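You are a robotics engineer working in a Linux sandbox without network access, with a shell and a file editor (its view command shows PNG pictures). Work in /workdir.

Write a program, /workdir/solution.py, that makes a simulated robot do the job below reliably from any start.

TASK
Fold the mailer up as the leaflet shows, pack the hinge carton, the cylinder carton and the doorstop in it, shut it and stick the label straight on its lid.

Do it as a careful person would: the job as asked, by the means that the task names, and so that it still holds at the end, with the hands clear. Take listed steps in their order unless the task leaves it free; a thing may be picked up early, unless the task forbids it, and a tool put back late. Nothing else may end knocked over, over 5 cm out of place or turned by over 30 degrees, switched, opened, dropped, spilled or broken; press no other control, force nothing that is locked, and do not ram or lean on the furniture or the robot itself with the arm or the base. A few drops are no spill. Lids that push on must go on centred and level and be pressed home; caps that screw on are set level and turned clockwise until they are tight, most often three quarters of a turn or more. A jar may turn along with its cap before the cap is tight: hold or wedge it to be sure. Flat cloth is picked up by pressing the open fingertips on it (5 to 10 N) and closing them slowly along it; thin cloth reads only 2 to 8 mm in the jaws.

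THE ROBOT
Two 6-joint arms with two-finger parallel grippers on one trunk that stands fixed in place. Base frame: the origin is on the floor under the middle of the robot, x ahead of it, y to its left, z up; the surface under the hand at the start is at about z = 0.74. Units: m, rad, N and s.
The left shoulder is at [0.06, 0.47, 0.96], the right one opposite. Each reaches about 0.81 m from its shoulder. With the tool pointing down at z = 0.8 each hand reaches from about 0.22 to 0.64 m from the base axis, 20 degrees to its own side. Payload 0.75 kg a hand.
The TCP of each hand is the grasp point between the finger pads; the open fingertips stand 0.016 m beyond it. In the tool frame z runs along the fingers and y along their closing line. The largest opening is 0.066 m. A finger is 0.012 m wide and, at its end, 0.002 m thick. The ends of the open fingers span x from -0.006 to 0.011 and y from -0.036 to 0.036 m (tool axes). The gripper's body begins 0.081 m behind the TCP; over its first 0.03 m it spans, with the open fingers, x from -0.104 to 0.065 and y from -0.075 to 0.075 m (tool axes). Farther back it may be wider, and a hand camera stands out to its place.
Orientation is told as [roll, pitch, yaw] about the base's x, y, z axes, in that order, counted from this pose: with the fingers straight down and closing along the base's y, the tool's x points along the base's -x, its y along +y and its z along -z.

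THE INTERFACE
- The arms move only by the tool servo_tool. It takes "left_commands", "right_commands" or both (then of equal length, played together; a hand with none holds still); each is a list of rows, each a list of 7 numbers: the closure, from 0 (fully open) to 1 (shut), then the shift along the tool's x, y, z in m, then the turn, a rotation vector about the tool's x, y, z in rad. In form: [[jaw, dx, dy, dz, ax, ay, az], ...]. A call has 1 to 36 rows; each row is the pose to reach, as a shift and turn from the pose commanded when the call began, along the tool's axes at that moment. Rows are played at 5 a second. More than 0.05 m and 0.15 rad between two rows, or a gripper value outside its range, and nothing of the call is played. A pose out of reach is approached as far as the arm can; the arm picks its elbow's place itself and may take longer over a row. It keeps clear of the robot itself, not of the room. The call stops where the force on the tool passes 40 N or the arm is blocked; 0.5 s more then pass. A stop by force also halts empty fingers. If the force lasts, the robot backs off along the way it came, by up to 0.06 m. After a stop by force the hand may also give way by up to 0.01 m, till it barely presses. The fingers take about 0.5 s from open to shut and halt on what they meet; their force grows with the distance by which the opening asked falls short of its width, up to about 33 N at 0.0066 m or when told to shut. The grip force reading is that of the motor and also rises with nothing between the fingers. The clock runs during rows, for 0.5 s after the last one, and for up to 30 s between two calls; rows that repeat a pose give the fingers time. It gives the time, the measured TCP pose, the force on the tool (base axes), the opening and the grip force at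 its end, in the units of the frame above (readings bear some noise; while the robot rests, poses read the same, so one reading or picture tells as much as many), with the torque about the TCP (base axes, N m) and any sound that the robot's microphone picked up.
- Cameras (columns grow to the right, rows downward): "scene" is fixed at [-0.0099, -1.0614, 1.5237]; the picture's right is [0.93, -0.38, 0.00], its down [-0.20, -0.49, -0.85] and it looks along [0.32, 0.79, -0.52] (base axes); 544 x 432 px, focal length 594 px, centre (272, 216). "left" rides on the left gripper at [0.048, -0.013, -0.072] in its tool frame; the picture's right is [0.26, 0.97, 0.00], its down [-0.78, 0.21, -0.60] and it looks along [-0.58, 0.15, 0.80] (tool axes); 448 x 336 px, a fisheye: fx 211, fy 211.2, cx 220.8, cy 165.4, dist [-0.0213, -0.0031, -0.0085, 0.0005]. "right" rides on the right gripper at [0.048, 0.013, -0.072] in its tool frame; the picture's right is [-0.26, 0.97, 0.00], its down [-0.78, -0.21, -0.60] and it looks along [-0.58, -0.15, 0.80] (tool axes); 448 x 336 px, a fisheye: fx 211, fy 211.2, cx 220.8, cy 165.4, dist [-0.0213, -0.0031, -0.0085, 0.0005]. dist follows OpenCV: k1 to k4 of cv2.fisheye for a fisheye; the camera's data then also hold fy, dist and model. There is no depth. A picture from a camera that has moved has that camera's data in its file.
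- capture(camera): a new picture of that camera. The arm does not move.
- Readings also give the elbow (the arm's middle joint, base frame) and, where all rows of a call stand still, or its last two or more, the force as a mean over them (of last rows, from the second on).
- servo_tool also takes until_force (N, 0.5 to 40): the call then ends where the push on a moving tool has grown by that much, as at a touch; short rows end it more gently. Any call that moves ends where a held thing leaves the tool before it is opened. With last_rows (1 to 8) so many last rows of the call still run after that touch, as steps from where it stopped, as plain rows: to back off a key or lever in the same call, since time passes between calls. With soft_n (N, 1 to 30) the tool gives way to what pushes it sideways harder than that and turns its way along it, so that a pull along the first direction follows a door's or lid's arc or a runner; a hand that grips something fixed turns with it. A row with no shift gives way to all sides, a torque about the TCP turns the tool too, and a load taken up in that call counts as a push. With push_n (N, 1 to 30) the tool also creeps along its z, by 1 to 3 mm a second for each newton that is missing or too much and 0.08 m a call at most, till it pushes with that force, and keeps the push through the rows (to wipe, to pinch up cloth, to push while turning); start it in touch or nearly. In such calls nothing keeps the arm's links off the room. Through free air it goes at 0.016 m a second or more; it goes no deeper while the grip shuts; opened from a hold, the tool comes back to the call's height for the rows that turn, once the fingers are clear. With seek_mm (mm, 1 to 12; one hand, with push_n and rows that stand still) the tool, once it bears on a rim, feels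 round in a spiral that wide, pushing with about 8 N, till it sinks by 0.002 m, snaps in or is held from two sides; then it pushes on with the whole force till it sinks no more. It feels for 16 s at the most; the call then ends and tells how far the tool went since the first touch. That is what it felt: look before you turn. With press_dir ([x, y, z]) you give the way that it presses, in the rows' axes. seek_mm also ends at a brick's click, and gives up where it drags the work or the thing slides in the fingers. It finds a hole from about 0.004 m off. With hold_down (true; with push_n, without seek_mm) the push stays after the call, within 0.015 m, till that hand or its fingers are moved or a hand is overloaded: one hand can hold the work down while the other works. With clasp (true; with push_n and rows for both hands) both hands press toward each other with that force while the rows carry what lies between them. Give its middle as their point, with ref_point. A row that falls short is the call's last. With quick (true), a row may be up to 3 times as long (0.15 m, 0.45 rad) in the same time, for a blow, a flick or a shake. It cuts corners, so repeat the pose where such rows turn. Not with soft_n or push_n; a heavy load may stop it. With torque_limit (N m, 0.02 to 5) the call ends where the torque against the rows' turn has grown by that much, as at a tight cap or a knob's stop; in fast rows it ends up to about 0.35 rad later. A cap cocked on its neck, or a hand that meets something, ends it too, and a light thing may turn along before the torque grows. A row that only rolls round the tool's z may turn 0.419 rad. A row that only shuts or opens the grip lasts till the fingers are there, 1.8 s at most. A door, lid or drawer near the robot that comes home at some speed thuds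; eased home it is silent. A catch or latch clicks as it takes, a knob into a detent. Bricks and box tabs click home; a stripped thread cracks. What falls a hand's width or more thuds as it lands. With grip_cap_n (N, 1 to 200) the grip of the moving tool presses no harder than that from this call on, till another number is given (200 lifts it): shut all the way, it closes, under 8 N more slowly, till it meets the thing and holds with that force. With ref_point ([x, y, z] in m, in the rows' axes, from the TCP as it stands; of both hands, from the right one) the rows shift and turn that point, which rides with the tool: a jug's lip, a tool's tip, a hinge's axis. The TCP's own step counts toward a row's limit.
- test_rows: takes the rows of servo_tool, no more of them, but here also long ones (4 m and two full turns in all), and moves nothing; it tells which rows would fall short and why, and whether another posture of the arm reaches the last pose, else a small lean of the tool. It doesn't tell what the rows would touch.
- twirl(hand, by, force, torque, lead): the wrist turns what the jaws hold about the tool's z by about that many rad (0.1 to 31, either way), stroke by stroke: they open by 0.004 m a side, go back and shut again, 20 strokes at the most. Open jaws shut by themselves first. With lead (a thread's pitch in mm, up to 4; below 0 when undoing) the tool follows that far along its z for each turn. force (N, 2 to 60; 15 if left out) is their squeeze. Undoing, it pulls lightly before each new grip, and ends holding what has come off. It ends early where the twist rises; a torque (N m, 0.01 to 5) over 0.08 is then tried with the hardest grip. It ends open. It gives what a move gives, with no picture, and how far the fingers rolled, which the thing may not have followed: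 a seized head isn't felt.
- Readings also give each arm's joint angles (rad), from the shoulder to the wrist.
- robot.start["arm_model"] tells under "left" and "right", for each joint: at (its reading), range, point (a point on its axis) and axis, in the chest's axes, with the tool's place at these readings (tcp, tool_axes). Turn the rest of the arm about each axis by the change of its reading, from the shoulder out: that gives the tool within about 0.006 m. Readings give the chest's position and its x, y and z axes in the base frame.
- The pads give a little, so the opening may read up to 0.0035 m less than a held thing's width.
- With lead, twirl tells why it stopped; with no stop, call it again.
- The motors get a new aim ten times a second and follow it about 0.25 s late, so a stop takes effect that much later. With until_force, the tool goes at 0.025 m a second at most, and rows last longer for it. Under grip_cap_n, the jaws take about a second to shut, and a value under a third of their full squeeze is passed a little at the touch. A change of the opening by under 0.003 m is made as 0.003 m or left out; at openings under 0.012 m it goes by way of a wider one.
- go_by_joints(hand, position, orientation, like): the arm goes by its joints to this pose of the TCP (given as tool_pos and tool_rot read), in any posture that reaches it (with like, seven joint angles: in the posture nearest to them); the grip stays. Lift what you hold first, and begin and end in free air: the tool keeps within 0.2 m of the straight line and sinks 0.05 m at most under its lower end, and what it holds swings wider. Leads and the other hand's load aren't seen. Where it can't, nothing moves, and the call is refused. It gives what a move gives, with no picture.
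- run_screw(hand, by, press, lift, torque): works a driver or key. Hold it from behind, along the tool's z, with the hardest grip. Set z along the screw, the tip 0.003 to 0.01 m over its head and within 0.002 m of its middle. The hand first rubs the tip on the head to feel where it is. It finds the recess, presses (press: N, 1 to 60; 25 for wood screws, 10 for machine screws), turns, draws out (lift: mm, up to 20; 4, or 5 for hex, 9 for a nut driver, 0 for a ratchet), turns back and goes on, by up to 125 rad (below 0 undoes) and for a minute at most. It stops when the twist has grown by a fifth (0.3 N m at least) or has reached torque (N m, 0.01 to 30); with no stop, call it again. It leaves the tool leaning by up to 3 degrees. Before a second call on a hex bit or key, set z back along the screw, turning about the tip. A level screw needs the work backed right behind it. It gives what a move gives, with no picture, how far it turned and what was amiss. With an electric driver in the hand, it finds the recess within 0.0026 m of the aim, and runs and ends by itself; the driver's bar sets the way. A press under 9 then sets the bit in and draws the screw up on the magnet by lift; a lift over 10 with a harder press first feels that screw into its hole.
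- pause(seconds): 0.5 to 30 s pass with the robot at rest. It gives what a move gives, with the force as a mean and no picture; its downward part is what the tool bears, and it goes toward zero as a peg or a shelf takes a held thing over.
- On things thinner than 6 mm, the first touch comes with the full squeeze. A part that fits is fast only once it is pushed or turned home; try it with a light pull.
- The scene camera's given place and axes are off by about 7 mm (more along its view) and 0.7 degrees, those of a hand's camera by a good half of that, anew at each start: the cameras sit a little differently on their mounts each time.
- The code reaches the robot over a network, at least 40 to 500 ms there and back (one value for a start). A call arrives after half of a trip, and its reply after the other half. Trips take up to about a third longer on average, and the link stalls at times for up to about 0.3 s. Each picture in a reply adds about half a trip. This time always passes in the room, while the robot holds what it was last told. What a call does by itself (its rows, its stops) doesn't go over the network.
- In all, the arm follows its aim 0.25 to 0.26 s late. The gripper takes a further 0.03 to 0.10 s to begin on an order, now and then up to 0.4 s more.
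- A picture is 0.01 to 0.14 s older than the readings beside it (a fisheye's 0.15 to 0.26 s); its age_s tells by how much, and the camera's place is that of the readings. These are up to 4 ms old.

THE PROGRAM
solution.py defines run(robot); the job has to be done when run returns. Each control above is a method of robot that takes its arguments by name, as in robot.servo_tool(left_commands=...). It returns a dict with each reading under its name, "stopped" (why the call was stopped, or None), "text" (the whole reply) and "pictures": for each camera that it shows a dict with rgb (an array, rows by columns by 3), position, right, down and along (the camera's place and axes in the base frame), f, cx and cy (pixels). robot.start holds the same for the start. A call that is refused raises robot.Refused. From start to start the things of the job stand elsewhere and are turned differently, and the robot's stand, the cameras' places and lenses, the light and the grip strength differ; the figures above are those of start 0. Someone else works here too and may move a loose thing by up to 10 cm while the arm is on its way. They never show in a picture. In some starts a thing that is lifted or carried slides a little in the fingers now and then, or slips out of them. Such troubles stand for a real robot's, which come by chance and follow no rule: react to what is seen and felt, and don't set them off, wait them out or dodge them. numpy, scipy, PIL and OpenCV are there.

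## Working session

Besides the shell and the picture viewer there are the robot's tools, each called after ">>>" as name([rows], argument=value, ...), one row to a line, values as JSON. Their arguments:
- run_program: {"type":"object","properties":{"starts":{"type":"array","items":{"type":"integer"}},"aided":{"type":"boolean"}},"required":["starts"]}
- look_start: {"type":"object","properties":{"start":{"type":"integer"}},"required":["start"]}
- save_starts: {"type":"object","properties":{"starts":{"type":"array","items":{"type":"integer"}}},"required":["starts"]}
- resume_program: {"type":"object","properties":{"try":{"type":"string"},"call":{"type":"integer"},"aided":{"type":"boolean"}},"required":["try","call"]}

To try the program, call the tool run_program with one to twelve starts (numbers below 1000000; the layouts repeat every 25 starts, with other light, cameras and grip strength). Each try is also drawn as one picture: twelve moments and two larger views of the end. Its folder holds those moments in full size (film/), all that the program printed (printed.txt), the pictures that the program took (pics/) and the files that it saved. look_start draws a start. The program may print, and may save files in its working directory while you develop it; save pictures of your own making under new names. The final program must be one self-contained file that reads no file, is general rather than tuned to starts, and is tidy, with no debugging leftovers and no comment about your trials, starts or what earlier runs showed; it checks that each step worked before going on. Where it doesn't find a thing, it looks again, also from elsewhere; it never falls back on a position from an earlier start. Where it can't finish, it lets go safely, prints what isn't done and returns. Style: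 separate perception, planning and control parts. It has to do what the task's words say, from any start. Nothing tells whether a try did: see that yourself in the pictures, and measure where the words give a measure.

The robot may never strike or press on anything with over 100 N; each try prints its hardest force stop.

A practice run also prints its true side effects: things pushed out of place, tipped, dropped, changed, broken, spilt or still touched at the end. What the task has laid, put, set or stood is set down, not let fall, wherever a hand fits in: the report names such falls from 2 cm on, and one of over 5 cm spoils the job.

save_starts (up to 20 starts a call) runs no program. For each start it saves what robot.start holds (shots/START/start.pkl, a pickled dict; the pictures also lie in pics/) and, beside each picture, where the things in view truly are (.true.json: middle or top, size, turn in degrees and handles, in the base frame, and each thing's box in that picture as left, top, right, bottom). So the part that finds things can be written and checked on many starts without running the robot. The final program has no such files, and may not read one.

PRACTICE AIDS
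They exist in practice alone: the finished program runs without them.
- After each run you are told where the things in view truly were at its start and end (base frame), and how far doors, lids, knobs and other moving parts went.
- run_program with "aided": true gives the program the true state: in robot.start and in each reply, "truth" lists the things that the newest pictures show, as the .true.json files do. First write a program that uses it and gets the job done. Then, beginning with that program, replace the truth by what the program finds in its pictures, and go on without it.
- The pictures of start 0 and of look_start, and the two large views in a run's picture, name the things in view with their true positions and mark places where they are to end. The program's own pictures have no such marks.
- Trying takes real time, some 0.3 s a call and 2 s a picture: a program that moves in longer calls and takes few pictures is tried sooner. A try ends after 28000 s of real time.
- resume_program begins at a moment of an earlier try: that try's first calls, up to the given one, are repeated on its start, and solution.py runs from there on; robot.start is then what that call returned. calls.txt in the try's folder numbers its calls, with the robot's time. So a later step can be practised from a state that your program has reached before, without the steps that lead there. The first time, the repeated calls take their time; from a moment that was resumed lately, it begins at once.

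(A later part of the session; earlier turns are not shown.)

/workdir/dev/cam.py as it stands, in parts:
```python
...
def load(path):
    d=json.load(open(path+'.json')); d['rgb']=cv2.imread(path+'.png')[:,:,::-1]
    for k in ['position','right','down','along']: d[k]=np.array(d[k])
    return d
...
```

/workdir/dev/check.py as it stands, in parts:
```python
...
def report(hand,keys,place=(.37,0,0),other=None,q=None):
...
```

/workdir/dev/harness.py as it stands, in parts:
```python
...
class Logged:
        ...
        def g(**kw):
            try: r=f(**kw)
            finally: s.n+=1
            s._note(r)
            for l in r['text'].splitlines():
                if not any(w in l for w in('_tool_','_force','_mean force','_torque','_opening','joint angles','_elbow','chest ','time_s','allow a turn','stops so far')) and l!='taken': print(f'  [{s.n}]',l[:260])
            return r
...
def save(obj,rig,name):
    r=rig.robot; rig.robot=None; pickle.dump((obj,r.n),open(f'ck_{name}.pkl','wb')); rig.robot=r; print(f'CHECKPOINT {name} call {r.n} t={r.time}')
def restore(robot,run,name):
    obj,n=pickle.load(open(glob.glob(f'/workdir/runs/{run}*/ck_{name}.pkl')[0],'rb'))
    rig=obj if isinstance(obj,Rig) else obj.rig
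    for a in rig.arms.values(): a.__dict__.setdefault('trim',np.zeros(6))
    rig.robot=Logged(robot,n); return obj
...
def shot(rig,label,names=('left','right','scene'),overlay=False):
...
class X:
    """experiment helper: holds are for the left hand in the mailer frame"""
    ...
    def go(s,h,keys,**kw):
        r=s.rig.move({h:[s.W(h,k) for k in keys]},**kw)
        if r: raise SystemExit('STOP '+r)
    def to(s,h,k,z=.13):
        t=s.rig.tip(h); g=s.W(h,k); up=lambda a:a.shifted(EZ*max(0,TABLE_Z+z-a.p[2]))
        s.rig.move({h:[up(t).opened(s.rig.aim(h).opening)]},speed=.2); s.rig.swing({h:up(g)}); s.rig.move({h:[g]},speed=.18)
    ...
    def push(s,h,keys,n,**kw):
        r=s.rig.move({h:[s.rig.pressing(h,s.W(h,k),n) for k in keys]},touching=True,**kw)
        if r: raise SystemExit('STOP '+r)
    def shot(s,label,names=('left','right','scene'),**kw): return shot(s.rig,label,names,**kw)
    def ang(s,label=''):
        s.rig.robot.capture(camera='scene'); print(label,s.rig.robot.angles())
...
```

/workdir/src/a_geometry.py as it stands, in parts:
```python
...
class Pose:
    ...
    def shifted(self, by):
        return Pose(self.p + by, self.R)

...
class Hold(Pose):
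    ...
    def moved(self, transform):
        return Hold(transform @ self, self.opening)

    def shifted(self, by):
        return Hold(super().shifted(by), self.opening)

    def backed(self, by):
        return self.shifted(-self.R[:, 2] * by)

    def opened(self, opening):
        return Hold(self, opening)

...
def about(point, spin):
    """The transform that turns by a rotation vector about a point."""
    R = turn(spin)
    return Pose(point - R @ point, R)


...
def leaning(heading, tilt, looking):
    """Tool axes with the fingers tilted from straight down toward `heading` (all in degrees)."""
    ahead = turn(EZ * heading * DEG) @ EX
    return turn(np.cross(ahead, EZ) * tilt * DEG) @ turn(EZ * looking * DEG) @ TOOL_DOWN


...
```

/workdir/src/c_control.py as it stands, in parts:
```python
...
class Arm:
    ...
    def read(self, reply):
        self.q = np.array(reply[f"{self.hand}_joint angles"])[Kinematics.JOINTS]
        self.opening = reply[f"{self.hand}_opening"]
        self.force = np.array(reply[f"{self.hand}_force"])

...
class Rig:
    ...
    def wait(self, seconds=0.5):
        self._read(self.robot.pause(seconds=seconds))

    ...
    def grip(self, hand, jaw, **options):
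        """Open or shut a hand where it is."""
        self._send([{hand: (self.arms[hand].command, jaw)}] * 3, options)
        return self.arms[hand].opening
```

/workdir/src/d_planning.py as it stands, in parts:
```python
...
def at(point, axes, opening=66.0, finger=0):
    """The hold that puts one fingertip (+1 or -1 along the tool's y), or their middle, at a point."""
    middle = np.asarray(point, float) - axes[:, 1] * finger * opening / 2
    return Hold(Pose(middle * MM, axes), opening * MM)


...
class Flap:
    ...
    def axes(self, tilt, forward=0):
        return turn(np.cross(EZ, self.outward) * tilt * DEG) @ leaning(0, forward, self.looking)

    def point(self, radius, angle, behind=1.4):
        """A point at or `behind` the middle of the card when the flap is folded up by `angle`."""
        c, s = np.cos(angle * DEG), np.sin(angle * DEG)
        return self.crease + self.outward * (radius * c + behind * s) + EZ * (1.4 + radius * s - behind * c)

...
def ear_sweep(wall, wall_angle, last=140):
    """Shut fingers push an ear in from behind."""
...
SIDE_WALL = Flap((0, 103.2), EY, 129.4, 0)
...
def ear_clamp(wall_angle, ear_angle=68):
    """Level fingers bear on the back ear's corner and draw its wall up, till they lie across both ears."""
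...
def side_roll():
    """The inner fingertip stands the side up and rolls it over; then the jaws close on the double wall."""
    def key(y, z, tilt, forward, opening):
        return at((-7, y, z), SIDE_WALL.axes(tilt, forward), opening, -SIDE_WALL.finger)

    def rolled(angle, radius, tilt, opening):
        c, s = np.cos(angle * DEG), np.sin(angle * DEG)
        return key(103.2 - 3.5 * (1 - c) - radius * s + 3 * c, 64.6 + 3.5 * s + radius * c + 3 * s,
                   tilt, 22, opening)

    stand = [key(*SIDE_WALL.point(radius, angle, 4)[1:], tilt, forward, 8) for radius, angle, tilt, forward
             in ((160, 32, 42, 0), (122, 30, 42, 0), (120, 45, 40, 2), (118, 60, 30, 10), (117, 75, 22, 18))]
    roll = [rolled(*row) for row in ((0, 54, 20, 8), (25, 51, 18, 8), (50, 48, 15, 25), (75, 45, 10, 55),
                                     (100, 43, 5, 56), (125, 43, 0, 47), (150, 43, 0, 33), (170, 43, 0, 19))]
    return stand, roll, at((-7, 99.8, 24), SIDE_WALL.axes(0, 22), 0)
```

>>> resume_program(try="044_start21", call=234, aided=true)

```text
start 21: the program ran to its end; ended at 310 s after 23 calls; force stops 0; side effects: order box right inner is still touched; order box left front ear is still touched; order box left back ear is still touched; picture: runs/045_start21/film.png
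truly, at the start (base frame, m): mailer middle [0.353, -0.014, 0.741], turned -85.0 degrees; hinge carton middle [0.369, 0.321, 0.749], turned 62.0 degrees; mailer inside top [0.357, -0.014, 0.743], turned -85.0 degrees; cylinder carton middle [0.471, 0.327, 0.75], turned -37.0 degrees; doorstop middle [0.607, 0.208, 0.75], turned -28.0 degrees; label middle [0.446, -0.392, 0.815], turned -84.0 degrees; mailer right outer wall middle [0.365, -0.149, 0.741], turned to 0.0 degrees (shut 90.0, open 0.0); mailer right front ear middle [0.272, -0.149, 0.741], turned to -0.0 degrees (shut 90.0, open 0.0); mailer right wall top middle [0.368, -0.184, 0.741], turned to 0.0 degrees (shut 90.0, open 0.0); mailer front wall middle [0.26, -0.023, 0.741], turned to 0.0 degrees (shut 90.0, open 0.0); mailer right back ear middle [0.455, -0.133, 0.741], turned to 0.0 degrees (shut 90.0, open 0.0); mailer right inner wall middle [0.371, -0.218, 0.741], turned to 0.0 degrees (shut 90.0, open 0.0); mailer back wall middle [0.445, -0.006, 0.741], turned to -0.0 degrees (shut 90.0, open 0.0); mailer left outer wall middle [0.341, 0.12, 0.741], turned to 0.0 degrees (shut 90.0, open 0.0); mailer left front ear middle [0.25, 0.104, 0.741], turned to -0.0 degrees (shut 90.0, open 0.0); mailer right lid wing middle [0.547, -0.113, 0.741], turned to 0.0 degrees (shut 90.0, open 0.0)
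truly, at the end (base frame, m): mailer middle [0.355, -0.001, 0.741], turned -92.0 degrees; hinge carton middle [0.369, 0.321, 0.749], turned 62.0 degrees; mailer inside top [0.359, -0.001, 0.743], turned -92.0 degrees; cylinder carton middle [0.471, 0.327, 0.75], turned -37.0 degrees; doorstop middle [0.607, 0.208, 0.75], turned -28.0 degrees; label middle [0.446, -0.392, 0.815], turned -84.0 degrees; mailer right inner wall middle [0.352, -0.085, 0.779], turned to 82.0 degrees (shut 90.0, open 0.0); mailer right outer wall middle [0.351, -0.105, 0.773], turned to 88.0 degrees (shut 90.0, open 0.0); mailer right wall top middle [0.351, -0.103, 0.806], turned to 72.1 degrees (shut 90.0, open 0.0); mailer right front ear middle [0.317, -0.1, 0.772], turned to 89.4 degrees (shut 90.0, open 0.0); mailer left back ear middle [0.398, 0.111, 0.772], turned to 60.9 degrees (shut 90.0, open 0.0); mailer left outer wall middle [0.361, 0.134, 0.742], turned to 0.8 degrees (shut 90.0, open 0.0); mailer left lid wing middle [0.422, 0.112, 0.865], turned to 1.1 degrees (shut 90.0, open 0.0); mailer left wall top middle [0.362, 0.169, 0.742], turned to -0.0 degrees (shut 90.0, open 0.0); mailer right lid wing middle [0.412, -0.119, 0.865], turned to 0.6 degrees (shut 90.0, open 0.0); mailer front wall middle [0.294, 0.002, 0.773], turned to 90.2 degrees (shut 90.0, open 0.0)
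truly, parts that move: mailer right outer wall turns from 90 (shut) to 0 (open) degrees: 0 at the start, 0 to 90.4 on the way, 88 at the end; mailer right front ear turns from 90 (shut) to 0 (open) degrees: -0 at the start, -0 to 90 on the way, 89.4 at the end; mailer right wall top turns from 90 (shut) to 0 (open) degrees: 0 at the start, 0 to 99.7 on the way, 72.1 at the end; mailer front wall turns from 90 (shut) to 0 (open) degrees: 0 at the start, 0 to 90.2 on the way, 90.2 at the end; mailer right back ear turns from 90 (shut) to 0 (open) degrees: 0 at the start, 0 to 90 on the way, 89.5 at the end; mailer right inner wall turns from 90 (shut) to 0 (open) degrees: 0 at the start, 0 to 107.4 on the way, 82 at the end; mailer back wall turns from 90 (shut) to 0 (open) degrees: -0 at the start, -0 to 88.3 on the way, 88.3 at the end; mailer left outer wall turns from 90 (shut) to 0 (open) degrees: 0 at the start, 0 to 2.6 on the way, 0.8 at the end
cap22 | mailer [0.355, 0.002, 0.742] -3.0 t0 Rinner=65 Router=89 Rtop=96 Rfront ear=90 Rback ear=90 Lfront ear=69 Lback ear=65 Lwing=1 front=89 | l:[ 2.4 78.3 55. ] Fz8 o4.2 r:[ -5.2 -93.   30.1] Fz-3 o20.3
cap200 | mailer [0.355, 0.002, 0.742] -3.0 t0 Rinner=72 Router=89 Rtop=92 Rfront ear=90 Lback ear=64 Lwing=1 front=89 | l:[ 2.4 78.3 55. ] Fz7 o4.2 r:[ -6.2 -93.9  29.6] Fz-2 o19.2
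up6 | mailer [0.355, 0.0, 0.744] -3.0 t1 Rinner=80 Router=89 Rtop=86 Rfront ear=90 Lback ear=64 Louter=1 Lwing=1 front=89 | l:[ 2.  78.3 54.9] Fz7 o4.2 r:[ -5.8 -95.3  34.3] Fz-5 o17.7
up9 | mailer [0.355, -0.001, 0.745] -3.0 t2 Rinner=84 Router=89 Rtop=83 Rfront ear=90 Lback ear=63 Louter=2 Lwing=1 front=89 | l:[ 2.  78.3 54.9] Fz6 o4.2 r:[ -5.8 -96.2  36.3] Fz-4 o16.7
up12 | mailer [0.354, -0.001, 0.746] -3.0 t3 Rinner=97 Router=89 Rtop=75 Rfront ear=90 Lback ear=63 Louter=3 Lwing=1 front=89 | l:[ 2.  78.3 54.9] Fz7 o4.2 r:[ -6.1 -97.8  39.3] Fz-4 o13.9
down | mailer [0.355, -0.001, 0.742] -2.0 t0 Rinner=107 Router=90 Rtop=69 Rfront ear=90 Lback ear=61 Louter=1 Lwing=1 front=90 | l:[ 1.7 78.5 54. ] Fz8 o4.0 r:[ -4.5 -99.9  31.2] Fz5 o10.6
free | mailer [0.355, -0.001, 0.741] -2.0 t0 Rinner=82 Router=88 Rtop=72 Rfront ear=89 Lback ear=61 Louter=1 Lwing=1 front=90 | l:[ 1.7 78.5 54. ] Fz8 o4.0 r:[ -3.9 -98.9  31.4] Fz4 o40.3
```

```bash
cd /workdir; python - <<'E'
import re
s=open('src/d_planning.py').read()
a=s.index('    roll = [rolled(*row)')
s=s[:a]+'''    roll = [rolled(*row) for row in ((0, 54, 20, 8), (25, 52, 18, 8), (50, 49, 15, 25), (75, 46, 10, 55),
                                     (100, 44, 5, 56), (125, 42, 0, 47), (145, 39, 0, 35), (160, 34, 0, 23),
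                                     (172, 28, 0, 14))]
    return stand, roll, at((-7, 99.8, 41), SIDE_WALL.axes(0, 22), 0)
'''
open('src/d_planning.py','w').write(s)
E
cat > solution.py <<'E'
import sys; sys.path.insert(0,'/workdir/dev')
from steps import *
def run(robot):
    rig=restore(robot,'044','stood'); x=X(rig)
    s,r,e=side_roll()
    for k in (r[1:6],r[6:7],r[7:8],r[8:9]): x.go(R,k,speed=.04,touching=True,grip_cap_n=12); x.shot('roll',(R,'scene'))
    x.go(R,[e.opened(.004)],speed=.04,touching=True,rest=4); x.shot('shut',(R,'scene')); save(rig,rig,'squeezed')
    for dz in (-6,-12,-18):
        x.go(R,[e.shifted(EZ*dz*MM)],speed=.02,touching=True,rest=1); x.shot(f'{dz}',(R,'scene'))
    k=e.shifted(-EZ*10*MM).opened(.04); x.go(R,[k],grip_cap_n=200,rest=2); x.shot('free',(R,'scene')); save(rig,rig,'rolled')
    print(rig.heard)
E
```

```text
(no output)
```

>>> resume_program(try="044_start21", call=213, aided=true)

```text
start 21: the program ran to its end; ended at 301 s after 27 calls; force stops 0; side effects: order box right inner is still touched; order box left front ear is still touched; order box left back ear is still touched; picture: runs/046_start21/film.png
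truly, at the start (base frame, m): mailer middle [0.353, -0.014, 0.741], turned -85.0 degrees; hinge carton middle [0.369, 0.321, 0.749], turned 62.0 degrees; mailer inside top [0.357, -0.014, 0.743], turned -85.0 degrees; cylinder carton middle [0.471, 0.327, 0.75], turned -37.0 degrees; doorstop middle [0.607, 0.208, 0.75], turned -28.0 degrees; label middle [0.446, -0.392, 0.815], turned -84.0 degrees; mailer right outer wall middle [0.365, -0.149, 0.741], turned to 0.0 degrees (shut 90.0, open 0.0); mailer right front ear middle [0.272, -0.149, 0.741], turned to -0.0 degrees (shut 90.0, open 0.0); mailer right wall top middle [0.368, -0.184, 0.741], turned to 0.0 degrees (shut 90.0, open 0.0); mailer front wall middle [0.26, -0.023, 0.741], turned to 0.0 degrees (shut 90.0, open 0.0); mailer right back ear middle [0.455, -0.133, 0.741], turned to 0.0 degrees (shut 90.0, open 0.0); mailer right inner wall middle [0.371, -0.218, 0.741], turned to 0.0 degrees (shut 90.0, open 0.0); mailer back wall middle [0.445, -0.006, 0.741], turned to -0.0 degrees (shut 90.0, open 0.0); mailer left outer wall middle [0.341, 0.12, 0.741], turned to 0.0 degrees (shut 90.0, open 0.0); mailer left front ear middle [0.25, 0.104, 0.741], turned to -0.0 degrees (shut 90.0, open 0.0); mailer right lid wing middle [0.547, -0.113, 0.741], turned to 0.0 degrees (shut 90.0, open 0.0)
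truly, at the end (base frame, m): mailer middle [0.355, -0.002, 0.742], turned -92.0 degrees; hinge carton middle [0.369, 0.321, 0.749], turned 62.0 degrees; mailer inside top [0.359, -0.003, 0.743], turned -92.0 degrees; cylinder carton middle [0.471, 0.327, 0.75], turned -37.0 degrees; doorstop middle [0.607, 0.208, 0.75], turned -28.0 degrees; label middle [0.446, -0.392, 0.815], turned -84.0 degrees; mailer right wall top middle [0.351, -0.104, 0.804], turned to 92.9 degrees (shut 90.0, open 0.0); mailer right outer wall middle [0.351, -0.106, 0.773], turned to 88.7 degrees (shut 90.0, open 0.0); mailer right inner wall middle [0.352, -0.084, 0.778], turned to 56.9 degrees (shut 90.0, open 0.0); mailer right front ear middle [0.317, -0.101, 0.772], turned to 89.5 degrees (shut 90.0, open 0.0); mailer left back ear middle [0.397, 0.109, 0.772], turned to 61.2 degrees (shut 90.0, open 0.0); mailer left outer wall middle [0.361, 0.132, 0.742], turned to 0.7 degrees (shut 90.0, open 0.0); mailer left lid wing middle [0.423, 0.11, 0.865], turned to 1.1 degrees (shut 90.0, open 0.0); mailer left wall top middle [0.362, 0.167, 0.742], turned to -0.0 degrees (shut 90.0, open 0.0); mailer right lid wing middle [0.414, -0.12, 0.866], turned to 0.6 degrees (shut 90.0, open 0.0); mailer front wall middle [0.293, 0.0, 0.773], turned to 89.2 degrees (shut 90.0, open 0.0)
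truly, parts that move: mailer right outer wall turns from 90 (shut) to 0 (open) degrees: 0 at the start, 0 to 90.2 on the way, 88.7 at the end; mailer right front ear turns from 90 (shut) to 0 (open) degrees: -0 at the start, -0 to 89.8 on the way, 89.5 at the end; mailer right wall top turns from 90 (shut) to 0 (open) degrees: 0 at the start, 0 to 98.8 on the way, 92.9 at the end; mailer front wall turns from 90 (shut) to 0 (open) degrees: 0 at the start, 0 to 89.9 on the way, 89.2 at the end; mailer right back ear turns from 90 (shut) to 0 (open) degrees: 0 at the start, 0 to 89.3 on the way, 89.3 at the end; mailer right inner wall turns from 90 (shut) to 0 (open) degrees: 0 at the start, 0 to 67.7 on the way, 56.9 at the end; mailer back wall turns from 90 (shut) to 0 (open) degrees: -0 at the start, -0 to 88.3 on the way, 88.3 at the end; mailer left outer wall turns from 90 (shut) to 0 (open) degrees: 0 at the start, 0 to 1.5 on the way, 0.7 at the end
roll | mailer [0.356, 0.003, 0.741] -3.0 t0 Rinner=22 Lfront ear=70 Lback ear=66 Rtop=94 Louter=1 Lwing=1 Router=88 Rfront ear=89 Rback ear=89 | l:[ 2.5 78.2 55.5] Fz9 o3.8 r:[ -5.  -82.3  50.5] Fz4 o46.5
roll | mailer [0.356, 0.003, 0.741] -3.0 t0 Rtop=99 Rinner=34 Router=88 Rfront ear=89 Lback ear=66 Louter=1 Lwing=1 front=89 | l:[ 2.5 78.2 55.5] Fz5 o3.8 r:[ -5.1 -84.3  42.8] Fz8 o37.0
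roll | mailer [0.356, 0.003, 0.742] -3.0 t0 Rtop=98 Rinner=56 Router=89 Rfront ear=90 Lback ear=66 Louter=1 Lwing=1 front=89 | l:[ 2.5 78.2 55.5] Fz9 o3.8 r:[ -5.1 -91.2  37.8] Fz-2 o23.2
roll | mailer [0.355, 0.002, 0.742] -3.0 t0 Rtop=98 Rinner=63 Router=89 Rfront ear=90 Lback ear=65 Louter=1 Lwing=1 front=89 | l:[ 2.5 78.2 55.5] Fz8 o4.0 r:[ -5.6 -93.1  39. ] Fz-5 o18.6
shut | mailer [0.355, -0.001, 0.744] -3.0 t1 Rtop=98 Rinner=63 Router=89 Rfront ear=90 Lback ear=64 Louter=2 Lwing=1 front=89 | l:[ 2.  78.3 54.9] Fz8 o4.2 r:[ -5.5 -95.7  43. ] Fz-5 o18.2
CHECKPOINT squeezed call 228 t=294.8
-6 | mailer [0.355, -0.001, 0.742] -3.0 t0 Rtop=98 Rinner=63 Router=89 Rfront ear=90 Lback ear=63 Louter=1 Lwing=1 front=89 | l:[ 2.  78.3 54.9] Fz7 o4.2 r:[ -6.  -97.2  38.8] Fz4 o18.2
-12 | mailer [0.355, -0.001, 0.741] -2.0 t0 Rtop=98 Rinner=63 Router=89 Rfront ear=90 Lback ear=62 Louter=1 Lwing=1 front=89 | l:[ 2.  78.3 54.9] Fz8 o4.0 r:[ -5.4 -97.   37.5] Fz15 o18.4
-18 | mailer [0.356, -0.001, 0.741] -2.0 t0 Rtop=94 Rinner=68 Router=90 Rfront ear=90 Lback ear=63 Louter=1 Lwing=1 front=89 | l:[ 2.  78.3 54.9] Fz8 o3.8 r:[ -3.8 -96.   37.3] Fz20 o18.4
free | mailer [0.355, -0.002, 0.742] -2.0 t0 Rtop=93 Router=89 Rinner=57 Rfront ear=90 Lback ear=61 Louter=1 Lwing=1 front=89 | l:[ 2.  78.3 54.9] Fz8 o4.2 r:[ -5.4 -98.   32.1] Fz-6 o40.5
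CHECKPOINT rolled call 240 t=301.0
```

```bash
cd /workdir; python - <<'E'
s=open('src/d_planning.py').read()
a=s.index('    roll = [rolled(*row)')
s=s[:a]+'''    roll = [rolled(*row) for row in ((0, 54, 20, 8), (25, 52, 18, 8), (50, 49, 15, 25), (75, 47, 10, 55),
                                     (100, 47, 5, 60), (120, 49, 0, 56), (138, 52, 0, 45), (152, 54, 0, 36))]
    return stand, roll, at((-7, 99.8, 17), SIDE_WALL.axes(0, 22), 0)
'''
open('src/d_planning.py','w').write(s)
E
cat > solution.py <<'E'
import sys; sys.path.insert(0,'/workdir/dev')
from steps import *
def run(robot):
    rig=restore(robot,'044','stood'); x=X(rig)
    s,r,e=side_roll()
    for k in (r[1:6],r[6:8]): x.go(R,k,speed=.04,touching=True); x.shot('roll',(R,'scene'))
    x.go(R,[e.shifted(-EY*.005).opened(.018),e],speed=.03,touching=True,rest=3); x.shot('shut',(R,'scene')); save(rig,rig,'squeezed')
    rig.wait(1.5); x.shot('wait',(R,'scene'))
    for t in (6,0,-6):
        x.go(R,[at((-7,99.8,17),SIDE_WALL.axes(t,22),0)],spin=.15,touching=True,rest=2); x.shot(f't{t}',(R,'scene'))
    x.go(R,[e]); k=e.opened(.04); x.go(R,[k],rest=2); x.shot('free',(R,'scene')); save(rig,rig,'rolled')
    print(rig.heard)
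E
```

```text
(no output)
```

>>> resume_program(try="044_start21", call=213, aided=true)

```text
start 21: the program ran to its end; ended at 304 s after 25 calls; force stops 0; side effects: order box left front ear is still touched; order box left back ear is still touched; picture: runs/047_start21/film.png
truly, at the start (base frame, m): mailer middle [0.353, -0.014, 0.741], turned -85.0 degrees; hinge carton middle [0.369, 0.321, 0.749], turned 62.0 degrees; mailer inside top [0.357, -0.014, 0.743], turned -85.0 degrees; cylinder carton middle [0.471, 0.327, 0.75], turned -37.0 degrees; doorstop middle [0.607, 0.208, 0.75], turned -28.0 degrees; label middle [0.446, -0.392, 0.815], turned -84.0 degrees; mailer right outer wall middle [0.365, -0.149, 0.741], turned to 0.0 degrees (shut 90.0, open 0.0); mailer right front ear middle [0.272, -0.149, 0.741], turned to -0.0 degrees (shut 90.0, open 0.0); mailer right wall top middle [0.368, -0.184, 0.741], turned to 0.0 degrees (shut 90.0, open 0.0); mailer front wall middle [0.26, -0.023, 0.741], turned to 0.0 degrees (shut 90.0, open 0.0); mailer right back ear middle [0.455, -0.133, 0.741], turned to 0.0 degrees (shut 90.0, open 0.0); mailer right inner wall middle [0.371, -0.218, 0.741], turned to 0.0 degrees (shut 90.0, open 0.0); mailer back wall middle [0.445, -0.006, 0.741], turned to -0.0 degrees (shut 90.0, open 0.0); mailer left outer wall middle [0.341, 0.12, 0.741], turned to 0.0 degrees (shut 90.0, open 0.0); mailer left front ear middle [0.25, 0.104, 0.741], turned to -0.0 degrees (shut 90.0, open 0.0); mailer right lid wing middle [0.547, -0.113, 0.741], turned to 0.0 degrees (shut 90.0, open 0.0)
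truly, at the end (base frame, m): mailer middle [0.356, 0.005, 0.742], turned -93.0 degrees; hinge carton middle [0.369, 0.321, 0.749], turned 62.0 degrees; mailer inside top [0.36, 0.005, 0.743], turned -93.0 degrees; cylinder carton middle [0.471, 0.327, 0.75], turned -37.0 degrees; doorstop middle [0.607, 0.208, 0.75], turned -28.0 degrees; label middle [0.446, -0.392, 0.815], turned -84.0 degrees; mailer right outer wall middle [0.351, -0.099, 0.773], turned to 89.6 degrees (shut 90.0, open 0.0); mailer right inner wall middle [0.352, -0.092, 0.775], turned to 98.7 degrees (shut 90.0, open 0.0); mailer right front ear middle [0.317, -0.094, 0.772], turned to 89.5 degrees (shut 90.0, open 0.0); mailer right wall top middle [0.352, -0.095, 0.805], turned to 80.6 degrees (shut 90.0, open 0.0); mailer right back ear middle [0.386, -0.097, 0.772], turned to 89.5 degrees (shut 90.0, open 0.0); mailer left front ear middle [0.325, 0.115, 0.772], turned to 70.2 degrees (shut 90.0, open 0.0); mailer left back ear middle [0.398, 0.114, 0.772], turned to 65.9 degrees (shut 90.0, open 0.0); mailer left outer wall middle [0.362, 0.14, 0.742], turned to 0.4 degrees (shut 90.0, open 0.0); mailer left lid wing middle [0.425, 0.117, 0.865], turned to 1.1 degrees (shut 90.0, open 0.0); mailer left wall top middle [0.364, 0.174, 0.742], turned to -0.0 degrees (shut 90.0, open 0.0)
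truly, parts that move: mailer right outer wall turns from 90 (shut) to 0 (open) degrees: 0 at the start, 0 to 90.4 on the way, 89.6 at the end; mailer right front ear turns from 90 (shut) to 0 (open) degrees: -0 at the start, -0 to 90 on the way, 89.5 at the end; mailer right wall top turns from 90 (shut) to 0 (open) degrees: 0 at the start, 0 to 99.6 on the way, 80.6 at the end; mailer front wall turns from 90 (shut) to 0 (open) degrees: 0 at the start, 0 to 0 on the way, 0 at the end; mailer right back ear turns from 90 (shut) to 0 (open) degrees: 0 at the start, 0 to 90 on the way, 89.5 at the end; mailer right inner wall turns from 90 (shut) to 0 (open) degrees: 0 at the start, 0 to 109.7 on the way, 98.7 at the end; mailer back wall turns from 90 (shut) to 0 (open) degrees: -0 at the start, -0 to -0 on the way, -0 at the end; mailer left outer wall turns from 90 (shut) to 0 (open) degrees: 0 at the start, 0 to 0.8 on the way, 0.4 at the end
roll | mailer [0.356, 0.003, 0.741] -3.0 t0 Rinner=14 Lfront ear=70 Lback ear=66 Rtop=98 Louter=1 Lwing=1 Router=89 Rfront ear=90 Rback ear=90 | l:[ 2.5 78.2 55.5] Fz9 o3.8 r:[ -6.  -79.2  49.4] Fz3 o56.0
roll | mailer [0.356, 0.005, 0.741] -2.0 t0 Rinner=47 Router=90 Rtop=100 Rfront ear=90 Rback ear=90 Lfront ear=71 Lback ear=67 Lwing=1 | l:[ 2.5 78.2 55.5] Fz10 o3.6 r:[ -4.5 -82.8  26.2] Fz6 o35.7
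shut | mailer [0.356, 0.006, 0.741] -2.0 t0 Rinner=106 Router=90 Rtop=74 Rfront ear=90 Rback ear=90 Lfront ear=71 Lback ear=67 Lwing=1 | l:[ 2.5 78.2 55.7] Fz10 o4.0 r:[ -4.3 -94.8  24.8] Fz-1 o8.4
CHECKPOINT squeezed call 222 t=292.9
wait | mailer [0.356, 0.005, 0.742] -3.0 t0 Rinner=106 Router=90 Rtop=74 Rfront ear=90 Rback ear=90 Lfront ear=71 Lback ear=67 Lwing=1 | l:[ 2.5 78.2 55.7] Fz9 o3.8 r:[ -4.8 -94.3  24.6] Fz-2 o8.2
t6 | mailer [0.356, 0.005, 0.741] -3.0 t0 Rinner=110 Router=90 Rtop=70 Rfront ear=90 Rback ear=90 Lfront ear=71 Lback ear=67 Lwing=1 | l:[ 2.5 78.2 55.7] Fz9 o3.8 r:[ -4.6 -94.5  24.6] Fz-1 o9.1
t0 | mailer [0.356, 0.005, 0.741] -3.0 t0 Rinner=102 Router=90 Rtop=78 Rfront ear=90 Rback ear=90 Lfront ear=70 Lback ear=66 Lwing=1 | l:[ 2.5 78.2 55.7] Fz8 o4.0 r:[ -5.4 -95.1  24.6] Fz8 o8.4
  [232] heard: click, click
t-6 | mailer [0.356, 0.005, 0.741] -3.0 t0 Rinner=100 Router=90 Rtop=81 Rfront ear=90 Rback ear=90 Lfront ear=70 Lback ear=66 Lwing=1 | l:[ 2.5 78.2 55.7] Fz10 o3.8 r:[ -4.5 -95.6  24.2] Fz9 o8.7
free | mailer [0.356, 0.005, 0.742] -3.0 t0 Router=90 Rinner=99 Rfront ear=90 Rtop=81 Rback ear=90 Lfront ear=70 Lback ear=66 Lwing=1 | l:[ 2.5 78.2 55.7] Fz9 o3.4 r:[ -5.  -97.3  20.4] Fz3 o40.3
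CHECKPOINT rolled call 238 t=303.7
heard: click, click
```

```bash
cd /workdir
cat >> dev/steps.py <<'E'
def sweep(rig,x,w,h,ang,last,shot=False):
    K=ear_sweep(w,ang,last); x.to(h,K[0],.15); x.go(h,K[1:],speed=.07); x.ang('ear')
    x.go(h,[K[-3],K[-4],K[-4].backed(.07)],speed=.12); x.ang('rest')
def roll(rig,x,h):
    s,r,e=side_roll()
    x.go(h,r[1:],speed=.05,touching=True); x.shot('roll',(h,'scene'))
    x.go(h,[e.shifted(-EY*.005).opened(.018),e],speed=.03,touching=True,rest=3); x.ang('shut')
    for t in (-6,-12):
        x.go(h,[at((-7,99.8,17),SIDE_WALL.axes(t,22),0)],spin=.15,touching=True,rest=2); x.ang(f't{t}')
    x.go(h,[e]); k=e.opened(.04); x.go(h,[k,k.backed(.09)]); x.shot('free',(h,'scene'))
E
cat > solution.py <<'E'
import sys; sys.path.insert(0,'/workdir/dev')
from steps import *
def run(robot):
    rig=restore(robot,'047','rolled'); x=X(rig)
    s,r,e=side_roll(); g=e.shifted(EZ*.015)
    x.go(R,[g.opened(.02)]); rig.grip(R,SHUT); x.push(R,[g],2,speed=.03)
    x.go(L,[ear_clamp(92).shifted(EZ*.03),ear_clamp(92).shifted(EZ*.07+EY*.05)]); x.shot('free',(L,'scene'))
    sweep(rig,x,'front',L,88,164); sweep(rig,x,'back',L,88,168); save(rig,rig,'lears')
    K=lambda r,a:at(SIDE_WALL.point(r,a,4)-EX*7,SIDE_WALL.axes(40,0),8,-SIDE_WALL.finger)
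    x.to(L,K(152,35),.17)
    x.go(R,[g.moved(about(np.array([0,.1046,0]),-EX*t*DEG)) for t in (4,8,12)],spin=.3,touching=True); x.ang('tilted')
    x.go(L,[K(148,12),K(120,15)],speed=.08); x.shot('under',(L,'scene'))
    x.go(L,[K(120,30)],speed=.06); x.ang('30')
    x.go(R,[g.moved(about(np.array([0,.1046,0]),-EX*t*DEG)) for t in (8,4)],spin=.3,touching=True); x.push(R,[g],3,speed=.03); x.ang('down')
    x.go(L,s[2:3],speed=.06); x.ang('45')
    x.go(L,s[3:]+r[:1],speed=.08); x.shot('stand',(L,'scene')); save(rig,rig,'stood')
    roll(rig,x,L); save(rig,rig,'tray'); print(rig.heard)
E
```

```text
(no output)
```

>>> resume_program(try="047_start21", call=238, aided=true)

```text
start 21: the program ran to its end; ended at 365 s after 51 calls; force stops 0; side effects: order box right side is still touched; order box right inner is still touched; picture: runs/048_start21/film.png
truly, at the start (base frame, m): mailer middle [0.353, -0.014, 0.741], turned -85.0 degrees; hinge carton middle [0.369, 0.321, 0.749], turned 62.0 degrees; mailer inside top [0.357, -0.014, 0.743], turned -85.0 degrees; cylinder carton middle [0.471, 0.327, 0.75], turned -37.0 degrees; doorstop middle [0.607, 0.208, 0.75], turned -28.0 degrees; label middle [0.446, -0.392, 0.815], turned -84.0 degrees; mailer right outer wall middle [0.365, -0.149, 0.741], turned to 0.0 degrees (shut 90.0, open 0.0); mailer right front ear middle [0.272, -0.149, 0.741], turned to -0.0 degrees (shut 90.0, open 0.0); mailer right wall top middle [0.368, -0.184, 0.741], turned to 0.0 degrees (shut 90.0, open 0.0); mailer front wall middle [0.26, -0.023, 0.741], turned to 0.0 degrees (shut 90.0, open 0.0); mailer right back ear middle [0.455, -0.133, 0.741], turned to 0.0 degrees (shut 90.0, open 0.0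); mailer right inner wall middle [0.371, -0.218, 0.741], turned to 0.0 degrees (shut 90.0, open 0.0); mailer back wall middle [0.445, -0.006, 0.741], turned to -0.0 degrees (shut 90.0, open 0.0); mailer left outer wall middle [0.341, 0.12, 0.741], turned to 0.0 degrees (shut 90.0, open 0.0); mailer left front ear middle [0.25, 0.104, 0.741], turned to -0.0 degrees (shut 90.0, open 0.0); mailer right lid wing middle [0.547, -0.113, 0.741], turned to 0.0 degrees (shut 90.0, open 0.0)
truly, at the end (base frame, m): mailer middle [0.357, 0.003, 0.741], turned -93.0 degrees; hinge carton middle [0.369, 0.321, 0.749], turned 62.0 degrees; mailer inside top [0.361, 0.002, 0.743], turned -93.0 degrees; cylinder carton middle [0.471, 0.327, 0.75], turned -37.0 degrees; doorstop middle [0.607, 0.208, 0.75], turned -28.0 degrees; label middle [0.446, -0.392, 0.815], turned -84.0 degrees; mailer right inner wall middle [0.352, -0.094, 0.775], turned to 99.5 degrees (shut 90.0, open 0.0); mailer right outer wall middle [0.352, -0.101, 0.773], turned to 89.9 degrees (shut 90.0, open 0.0); mailer right wall top middle [0.352, -0.097, 0.805], turned to 80.9 degrees (shut 90.0, open 0.0); mailer right front ear middle [0.317, -0.096, 0.772], turned to 89.6 degrees (shut 90.0, open 0.0); mailer left wall top middle [0.362, 0.103, 0.805], turned to 80.9 degrees (shut 90.0, open 0.0); mailer left inner wall middle [0.362, 0.099, 0.775], turned to 98.3 degrees (shut 90.0, open 0.0); mailer left outer wall middle [0.362, 0.106, 0.773], turned to 89.6 degrees (shut 90.0, open 0.0); mailer right lid wing middle [0.416, -0.116, 0.865], turned to 0.6 degrees (shut 90.0, open 0.0); mailer left lid wing middle [0.428, 0.115, 0.865], turned to -1.4 degrees (shut 90.0, open 0.0); mailer front wall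 middle [0.295, 0.006, 0.773], turned to 88.8 degrees (shut 90.0, open 0.0)
truly, parts that move: mailer right outer wall turns from 90 (shut) to 0 (open) degrees: 0 at the start, 0 to 90.4 on the way, 89.9 at the end; mailer right front ear turns from 90 (shut) to 0 (open) degrees: -0 at the start, -0 to 90 on the way, 89.6 at the end; mailer right wall top turns from 90 (shut) to 0 (open) degrees: 0 at the start, 0 to 99.6 on the way, 80.9 at the end; mailer front wall turns from 90 (shut) to 0 (open) degrees: 0 at the start, 0 to 89.1 on the way, 88.8 at the end; mailer right back ear turns from 90 (shut) to 0 (open) degrees: 0 at the start, 0 to 90 on the way, 89.6 at the end; mailer right inner wall turns from 90 (shut) to 0 (open) degrees: 0 at the start, 0 to 109.7 on the way, 99.5 at the end; mailer back wall turns from 90 (shut) to 0 (open) degrees: -0 at the start, -0 to 89.3 on the way, 89.3 at the end; mailer left outer wall turns from 90 (shut) to 0 (open) degrees: 0 at the start, 0 to 90.4 on the way, 89.6 at the end
Fz0 o8.4
ear mailer [0.357, -0.004, 0.742] -3.0 t0 Rinner=99 Router=90 Lfront ear=152 Rtop=81 Rfront ear=90 Rback ear=90 Lback ear=63 front=89
rest mailer [0.355, -0.002, 0.742] -3.0 t1 Rinner=99 Router=90 Rtop=81 Rfront ear=90 Rback ear=90 Lfront ear=76 Lback ear=63
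ear mailer [0.36, -0.001, 0.745] -5.0 t0 Rinner=99 Router=90 Lback ear=155 Rtop=81 Rfront ear=90 Rback ear=90 Lfront ear=76 back=89 Lwing=-2
rest mailer [0.359, -0.001, 0.745] -4.0 t1 Rinner=99 Router=90 Rtop=81 Rfront ear=90 Rback ear=90 Lwing=-1 Lback ear=79 Lfront ear=76
CHECKPOINT lears call 258 t=333.4
tilted mailer [0.357, -0.002, 0.762] -3.0 t11 Rinner=99 Router=90 Rtop=81 Rfront ear=90 Rback ear=90 front=89 back=89
under | mailer [0.356, -0.003, 0.762] -3.0 t11 Rinner=99 Router=90 Rtop=81 Rfront ear=90 Rback ear=90 front=89 | l:[ -6.5 222.3  26.7] Fz4 o8.0 r:[  -6.  -106.6   31. ] Fz-6 o8.4
30 mailer [0.356, -0.003, 0.763] -3.0 t11 Rinner=99 Router=90 Rtop=81 Rfront ear=90 Linner=3 Rback ear=90 Ltop=3 Louter=6 front=89
down mailer [0.357, 0.003, 0.747] -3.0 t2 Rinner=98 Router=90 Rtop=83 Rfront ear=90 Linner=11 Rback ear=90 Ltop=12 Louter=17 front=89
45 mailer [0.357, 0.004, 0.748] -3.0 t3 Rinner=97 Router=90 Rtop=83 Rfront ear=90 Linner=14 Rback ear=90 Ltop=20 Louter=23 front=88
stand | mailer [0.356, 0.002, 0.743] -2.0 t1 Rinner=99 Router=90 Rtop=81 Rfront ear=90 Linner=7 Rback ear=90 Ltop=19 Lwing=-1 Louter=76 Lfront ear=88 | l:[ -5.5 111.3 119.2] Fz0 o8.0 r:[ -5.5 -98.3  30.5] Fz2 o8.4
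CHECKPOINT stood call 276 t=351.1
roll | mailer [0.357, 0.002, 0.742] -3.0 t0 Linner=51 Rinner=100 Router=90 Louter=90 Rtop=81 Ltop=99 Rfront ear=90 Lfront ear=90 Lback ear=90 Rback ear=90 | l:[-4.6 84.  23.9] Fz5 o34.4 r:[ -5.5 -98.9  29.7] Fz3 o8.4
shut mailer [0.357, 0.002, 0.742] -3.0 t0 Linner=109 Louter=90 Rinner=100 Router=90 Rtop=81 Lfront ear=90 Ltop=71 Rfront ear=90 Lback ear=90 Rback ear=90
t-6 mailer [0.357, 0.002, 0.741] -3.0 t0 Linner=102 Louter=90 Rinner=100 Router=90 Rtop=81 Lfront ear=90 Ltop=78 Rfront ear=90 Lback ear=90 Rback ear=90
  [284] heard: click, click
t-12 mailer [0.358, 0.002, 0.742] -3.0 t1 Linner=99 Louter=90 Rinner=100 Router=90 Rtop=81 Lfront ear=90 Ltop=81 Rfront ear=90 Lback ear=90 Rback ear=90
free | mailer [0.357, 0.003, 0.741] -3.0 t0 Rinner=100 Router=90 Rtop=81 Rfront ear=90 Ltop=81 Lfront ear=90 Linner=98 Louter=90 Lwing=-1 | l:[-40.9  99.6 100.4] Fz-5 o40.3 r:[ -5.7 -97.5  30.3] Fz3 o8.4
CHECKPOINT tray call 289 t=364.4
heard: click, clickheard: click, click
```

```bash
cd /workdir; cat dev/layouts.py; python - <<'E'
import sys,json,glob; sys.path.insert(0,'dev')
from harness import *
for s in range(25):
    T={}
    for f in glob.glob(f'shots/{s}/pics/*.true.json'):
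        d=json.load(open(f)); d=d['things'] if isinstance(d,dict) else d
        for t in d: T[t['name']]=t
    o=f'{s:2d} '
    for n in ('mailer','hinge carton','cylinder carton','doorstop','label'):
        t=T.get(n); o+=f"{n[:3]} "+(f"{t['centre'][0]*1e3:3.0f},{t['centre'][1]*1e3:4.0f},{t['yaw']+(90 if n=='mailer' else 0):4.0f} | " if t else '      ?       | ')
    print(o)
print(T['hinge carton'],T['label'],T['doorstop'])
E
```

```text
import sys,json; sys.path.insert(0,'/workdir/dev')
from harness import *
def truth(s):
    T={}
    for f in glob.glob(f'/workdir/shots/{s}/pics/*.true.json'):
        t=json.load(open(f)); t=t['things'] if isinstance(t,dict) else t
        for x in t: T[x['name']]=x
    return T
class Fake:
    def __init__(s,n): s.start=pickle.load(open(f'/workdir/shots/{n}/start.pkl','rb'))
if __name__=='__main__':
  ims=[]
  for s in range(25):
    T=truth(s); r=Fake(s); rig=Rig(r)
    cell=.0036; c0=np.array([.05,-.62]); size=(240,345)
    im=0
    v=rig.view('scene',r.start['pictures']['scene']); v.hidden[:]=False
    im=np.dstack([top_view(v,v.rgb[...,k],c0,size,cell,.74) for k in (2,1,0)]).astype(np.uint8).copy()
    px=lambda p:np.round((np.array(p)[...,:2]-c0)[...,::-1]/cell).astype(np.int32)
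    m=T['mailer']; M=Mailer([*m['centre'][:2],(m['yaw']+90)*DEG],{k:0 for k in HINGES})
    for n in PANELS: cv2.polylines(im,[px(M.corners(n))],True,(0,255,255),1)
    for n,col in (('hinge carton',(255,128,0)),('cylinder carton',(0,255,0)),('doorstop',(0,0,255)),('label',(255,255,255))):
        if n in T:
            t=T[n]; F=on_table(*t['centre'][:2],t['yaw']*DEG); a,b=np.array(t['size'][:2])/2
            cv2.polylines(im,[px(F([(a,b,0),(a,-b,0),(-a,-b,0),(-a,b,0)]))],True,col,1)
            if n=='label':
                F=on_table(*t['centre'][:2],(t['yaw']+90)*DEG); cv2.polylines(im,[px(F([(.103,.06,0),(.103,-.06,0),(-.017,-.06,0),(-.017,.06,0)]))],True,(255,0,255),1)
    cv2.line(im,px([.175,-.62]),px([.175,.62]),(0,0,255),1); cv2.circle(im,px([.36,0]),3,(0,0,255),-1)
    im=im[::-1,::-1].copy(); cv2.putText(im,str(s),(5,20),0,.6,(255,255,255),2); ims.append(im)
  cv2.imwrite('/workdir/tmp/a.png',grid(ims,5))
 0 mai 322, -31,  -5 | hin 522, 210,-112 | cyl 523, 382,-152 | doo 622, 115,  72 | lab 439,-427,-103 | 
 1 mai 293, 163,   3 | hin 303, 492, -97 | cyl 529, 350,-168 | doo 545, 495,-107 | lab 509,-203,-126 | 
 2 mai 269, -82,  25 | hin 473, 148, 178 | cyl 525, 224, 178 | doo 324, 415, 164 | lab 458,-363, -69 | 
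 3 mai 360,-127, -33 | hin 413, 267, -54 | cyl 300, 192, -23 | doo 287, 314,-109 | lab 318,-482, -95 | 
 4 mai 256,  50,  -5 | hin 383, 405,  63 | cyl 521, 228,-122 | doo 266, 376,-164 | lab 436,-343, -59 | 
 5 mai 330, -24,  31 | hin 484, 244,  89 | cyl 383, 340, -76 | doo 282, 378, -31 | lab 490,-283,-117 | 
 6 mai 306, -89, -20 | hin 505, 330, -80 | cyl 301, 348, -98 | doo 426, 204, 111 | lab 387,-490, -97 | 
 7 mai 297, -42,  15 | hin 471, 396,  76 | cyl 511, 268, 108 | doo 329, 341,  13 | lab 364,-396, -65 | 
 8 mai 308,  -3,   3 | hin 416, 224, 153 | cyl 604, 229,  -5 | doo 340, 371, 152 | lab 541,-412,-123 | 
 9 mai 326, -16,  -5 | hin 356, 308, -58 | cyl 521, 357, -33 | doo 579, 247,-162 | lab 619,-258, -78 | 
10 mai 293,   7,  -1 | hin 304, 320, 136 | cyl 431, 292,-129 | doo 417, 401,-141 | lab 396,-301,-100 | 
11 mai 323, -71,   8 | hin 318, 232,-172 | cyl 350, 336, 176 | doo 442, 149, -46 | lab 478,-441, -73 | 
12 mai 255, -13, -24 | hin 393, 376,  46 | cyl 576, 159,-109 | doo 331, 264,-152 | lab 441,-406, -63 | 
13 mai 354,  -2,  -1 | hin 306, 349, 152 | cyl 436, 292, -53 | doo 587, 301, -29 | lab 530,-295,-102 | 
14 mai 337,  88, -27 | hin 327, 535,  89 | cyl 373, 421, 104 | doo 274, 424,  -4 | lab 486,-203, -90 | 
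15 mai 267, -30,  -6 | hin 314, 376,  32 | cyl 429, 177, -73 | doo 570, 198,-153 | lab 388,-433, -81 | 
16 mai 311,  35, -24 | hin 321, 289,  54 | cyl 418, 362, -95 | doo 573, 141,-104 | lab 560,-272, -87 | 
17 mai 301, 105,  -1 | hin 545, 266, 151 | cyl 319, 402,  49 | doo 416, 474, 148 | lab 484,-226, -54 | 
18 mai 291,  97,  24 | hin 313, 505,-148 | cyl 512, 463,   2 | doo 424, 410,  66 | lab 481,-308, -86 | 
19 mai 295, -38,   3 | hin 379, 197, -87 | cyl 440, 355,  -3 | doo 593, 192, 145 | lab 449,-362,-104 | 
20 mai 316,  49,  14 | hin 299, 436,-178 | cyl 606, 296,-104 | doo 389, 311, -89 | lab 463,-264, -81 | 
21 mai 353, -14,   5 | hin 369, 321,  62 | cyl 471, 327, -37 | doo 607, 208, -28 | lab 446,-392, -84 | 
22 mai 238,  12,  15 | hin 394, 418,  -3 | cyl 490, 230, 120 | doo 354, 329, -56 | lab 512,-277,-125 | 
23 mai 292,  33,   5 | hin 344, 369, -12 | cyl 491, 395,-175 | doo 325, 457, 150 | lab 312,-274,-121 | 
24 mai 349,  76, -19 | hin 315, 327, -27 | cyl 544, 268, 147 | doo 441, 359,   1 | lab 557,-267, -71 | 
{'name': 'hinge carton', 'centre': [0.315, 0.327, 0.749], 'size': [0.085, 0.052, 0.018], 'yaw': -27.0, 'tilt': 0, 'foot_top_z': [0.74, 0.758], 'box': [179, -3, 238, 48]} {'name': 'label', 'centre': [0.557, -0.267, 0.815], 'size': [0.062, 0.08, 0.0], 'yaw': -71.0, 'tilt': 0, 'foot_top_z': [0.815, 0.816], 'box': [-3, 104, 3, 118]} {'name': 'doorstop', 'centre': [0.441, 0.359, 0.75], 'size': [0.038, 0.038, 0.02], 'yaw': 1.0, 'tilt': 0, 'foot_top_z': [0.74, 0.76], 'box': [195, 78, 216, 99]}
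```

```bash
cd /workdir; python dev/layouts.py; cat > tmp/pk.py <<'E'
import sys; sys.path.insert(0,'/workdir/dev')
from check import *
T={'front':89,'back':89,**{f'{h} {p}':a for h in HANDS for p,a in (('front ear',90),('back ear',90),('outer',90),('top',81),('inner',99))}}
for look,fw,xx in ((180,0,2),(180,10,2),(180,15,2),(180,20,2),(0,22,2),(0,26,2)):
    print(look,fw); report('left',[(at((xx,40,10),leaning(0,fw,look),57),T),(at((xx,-46,10),leaning(0,fw,look),44),T)],(.36,0,0))
E
python tmp/pk.py
```

```text
180 0
[ 2. 40. 10.]          o57 z 10/ 88 st  77 q3 1.26 q4 -0.0 q5 1.05 q6 -2.2  floor:f++7 floor:f-+7 lid:eye-0 Ltop:f-+4 Linner:f-+3
[  2. -46.  10.]       o44 z 10/ 88 st  77 q3 0.57 q4 -0.0 q5 1.39 q6 -2.1  floor:f++7 floor:f-+7 lid:eye-0 Rtop:f++4 Rinner:f++3
180 10
[ 2. 40. 10.]          o57 z  9/ 84 st  56 q3 1.38 q4 -0.2 q5 0.89 q6 -2.0  floor:f++6 floor:f-+6 Lfront ear:f-+5 Louter:b-+6 Louter:f-+7 Ltop:f-+2 Ltop:b-+4 Linner:f-+1 Linner:b-+6
[  2. -46.  10.]       o44 z  9/ 84 st  56 q3 0.81 q4 -0.2 q5 1.19 q6 -2.0  floor:f++6 floor:f-+6 Rfront ear:f++6 Router:b++6 Router:f++8 Rtop:f++2 Rtop:b++4 Rinner:f++1 Rinner:b++6
180 15
[ 2. 40. 10.]          o57 z  9/ 73 st  44 q3 1.44 q4 -0.3 q5 0.83 q6 -1.9  floor:f++5 floor:f-+5 Lfront ear:f-+4 Lfront ear:b-+6 Louter:b-+3 Louter:f-+6 Ltop:f-+0 Ltop:b-+1 Linner:f--1 Linner:b-+2
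[  2. -46.  10.]       o44 z  9/ 73 st  44 q3 0.89 q4 -0.3 q5 1.12 q6 -1.9  floor:f++5 floor:f-+5 Rfront ear:f++4 Rfront ear:b++6 Router:b++4 Router:f++6 Rtop:f++0 Rtop:b++1 Rinner:f+-0 Rinner:b++2
180 20
[ 2. 40. 10.]          o57 z  8/ 62 st  35 q3 1.48 q4 -0.4 q5 0.79 q6 -1.8  floor:f++5 floor:f-+5 front:f-+4 front:f++4 Lfront ear:f-+2 Lfront ear:b-+2 Louter:b-+3 Louter:f-+4 Ltop:b--2 Ltop:f--0 Linner:f--1 Linner:b--1
[  2. -46.  10.]       o44 z  8/ 62 st  35 q3 0.96 q4 -0.4 q5 1.06 q6 -1.8  floor:f++5 floor:f-+5 front:f++4 front:f-+4 Rfront ear:b++2 Rfront ear:f++2 Router:b++4 Router:f++4 Rtop:b+-1 Rtop:f++0 Rinner:b+-1 Rinner:f+-1
0 22
[ 2. 40. 10.]          o57 z  8/ 60 st  91 q3 1.48 q4 -0.5 q5 0.78 q6 1.4  floor:f++4 floor:f-+4 front:eye+3 lid:d405-4 Lfront ear:f++3 Lfront ear:b++3 Louter:b++3 Louter:f++4 Ltop:b+-1 Ltop:f+-0 Linner:f+-1 Linner:b++0
[  2. -46.  10.]       o44 z  8/ 60 st  91 q3 0.95 q4 -0.4 q5 1.05 q6 1.3  floor:f++4 floor:f-+4 front:eye+3 lid:d405-4 Rfront ear:f-+3 Rfront ear:b-+3 Router:b-+4 Router:f-+5 Rtop:b--1 Rtop:f-+0 Rinner:f--1 Rinner:b-+0
0 26
[ 2. 40. 10.]          o57 z  8/ 54 st  86 q3 1.51 q4 -0.6 q5 0.76 q6 1.5  floor:f++4 floor:f-+4 front:eye+0 front:body+6 lid:d405+3 Lfront ear:b++1 Lfront ear:f++1 Louter:b++3 Louter:f++4 Ltop:b+-2 Ltop:f+-0 Linner:b+-2 Linner:f+-1
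[  2. -46.  10.]       o44 z  8/ 54 st  86 q3 1.00 q4 -0.5 q5 1.02 q6 1.4  floor:f++4 floor:f-+4 front:eye+0 front:body+6 lid:d405+3 Rfront ear:b-+1 Rfront ear:f-+2 Router:b-+4 Router:f-+4 Rtop:b--1 Rtop:f-+0 Rinner:b--2 Rinner:f--1
```

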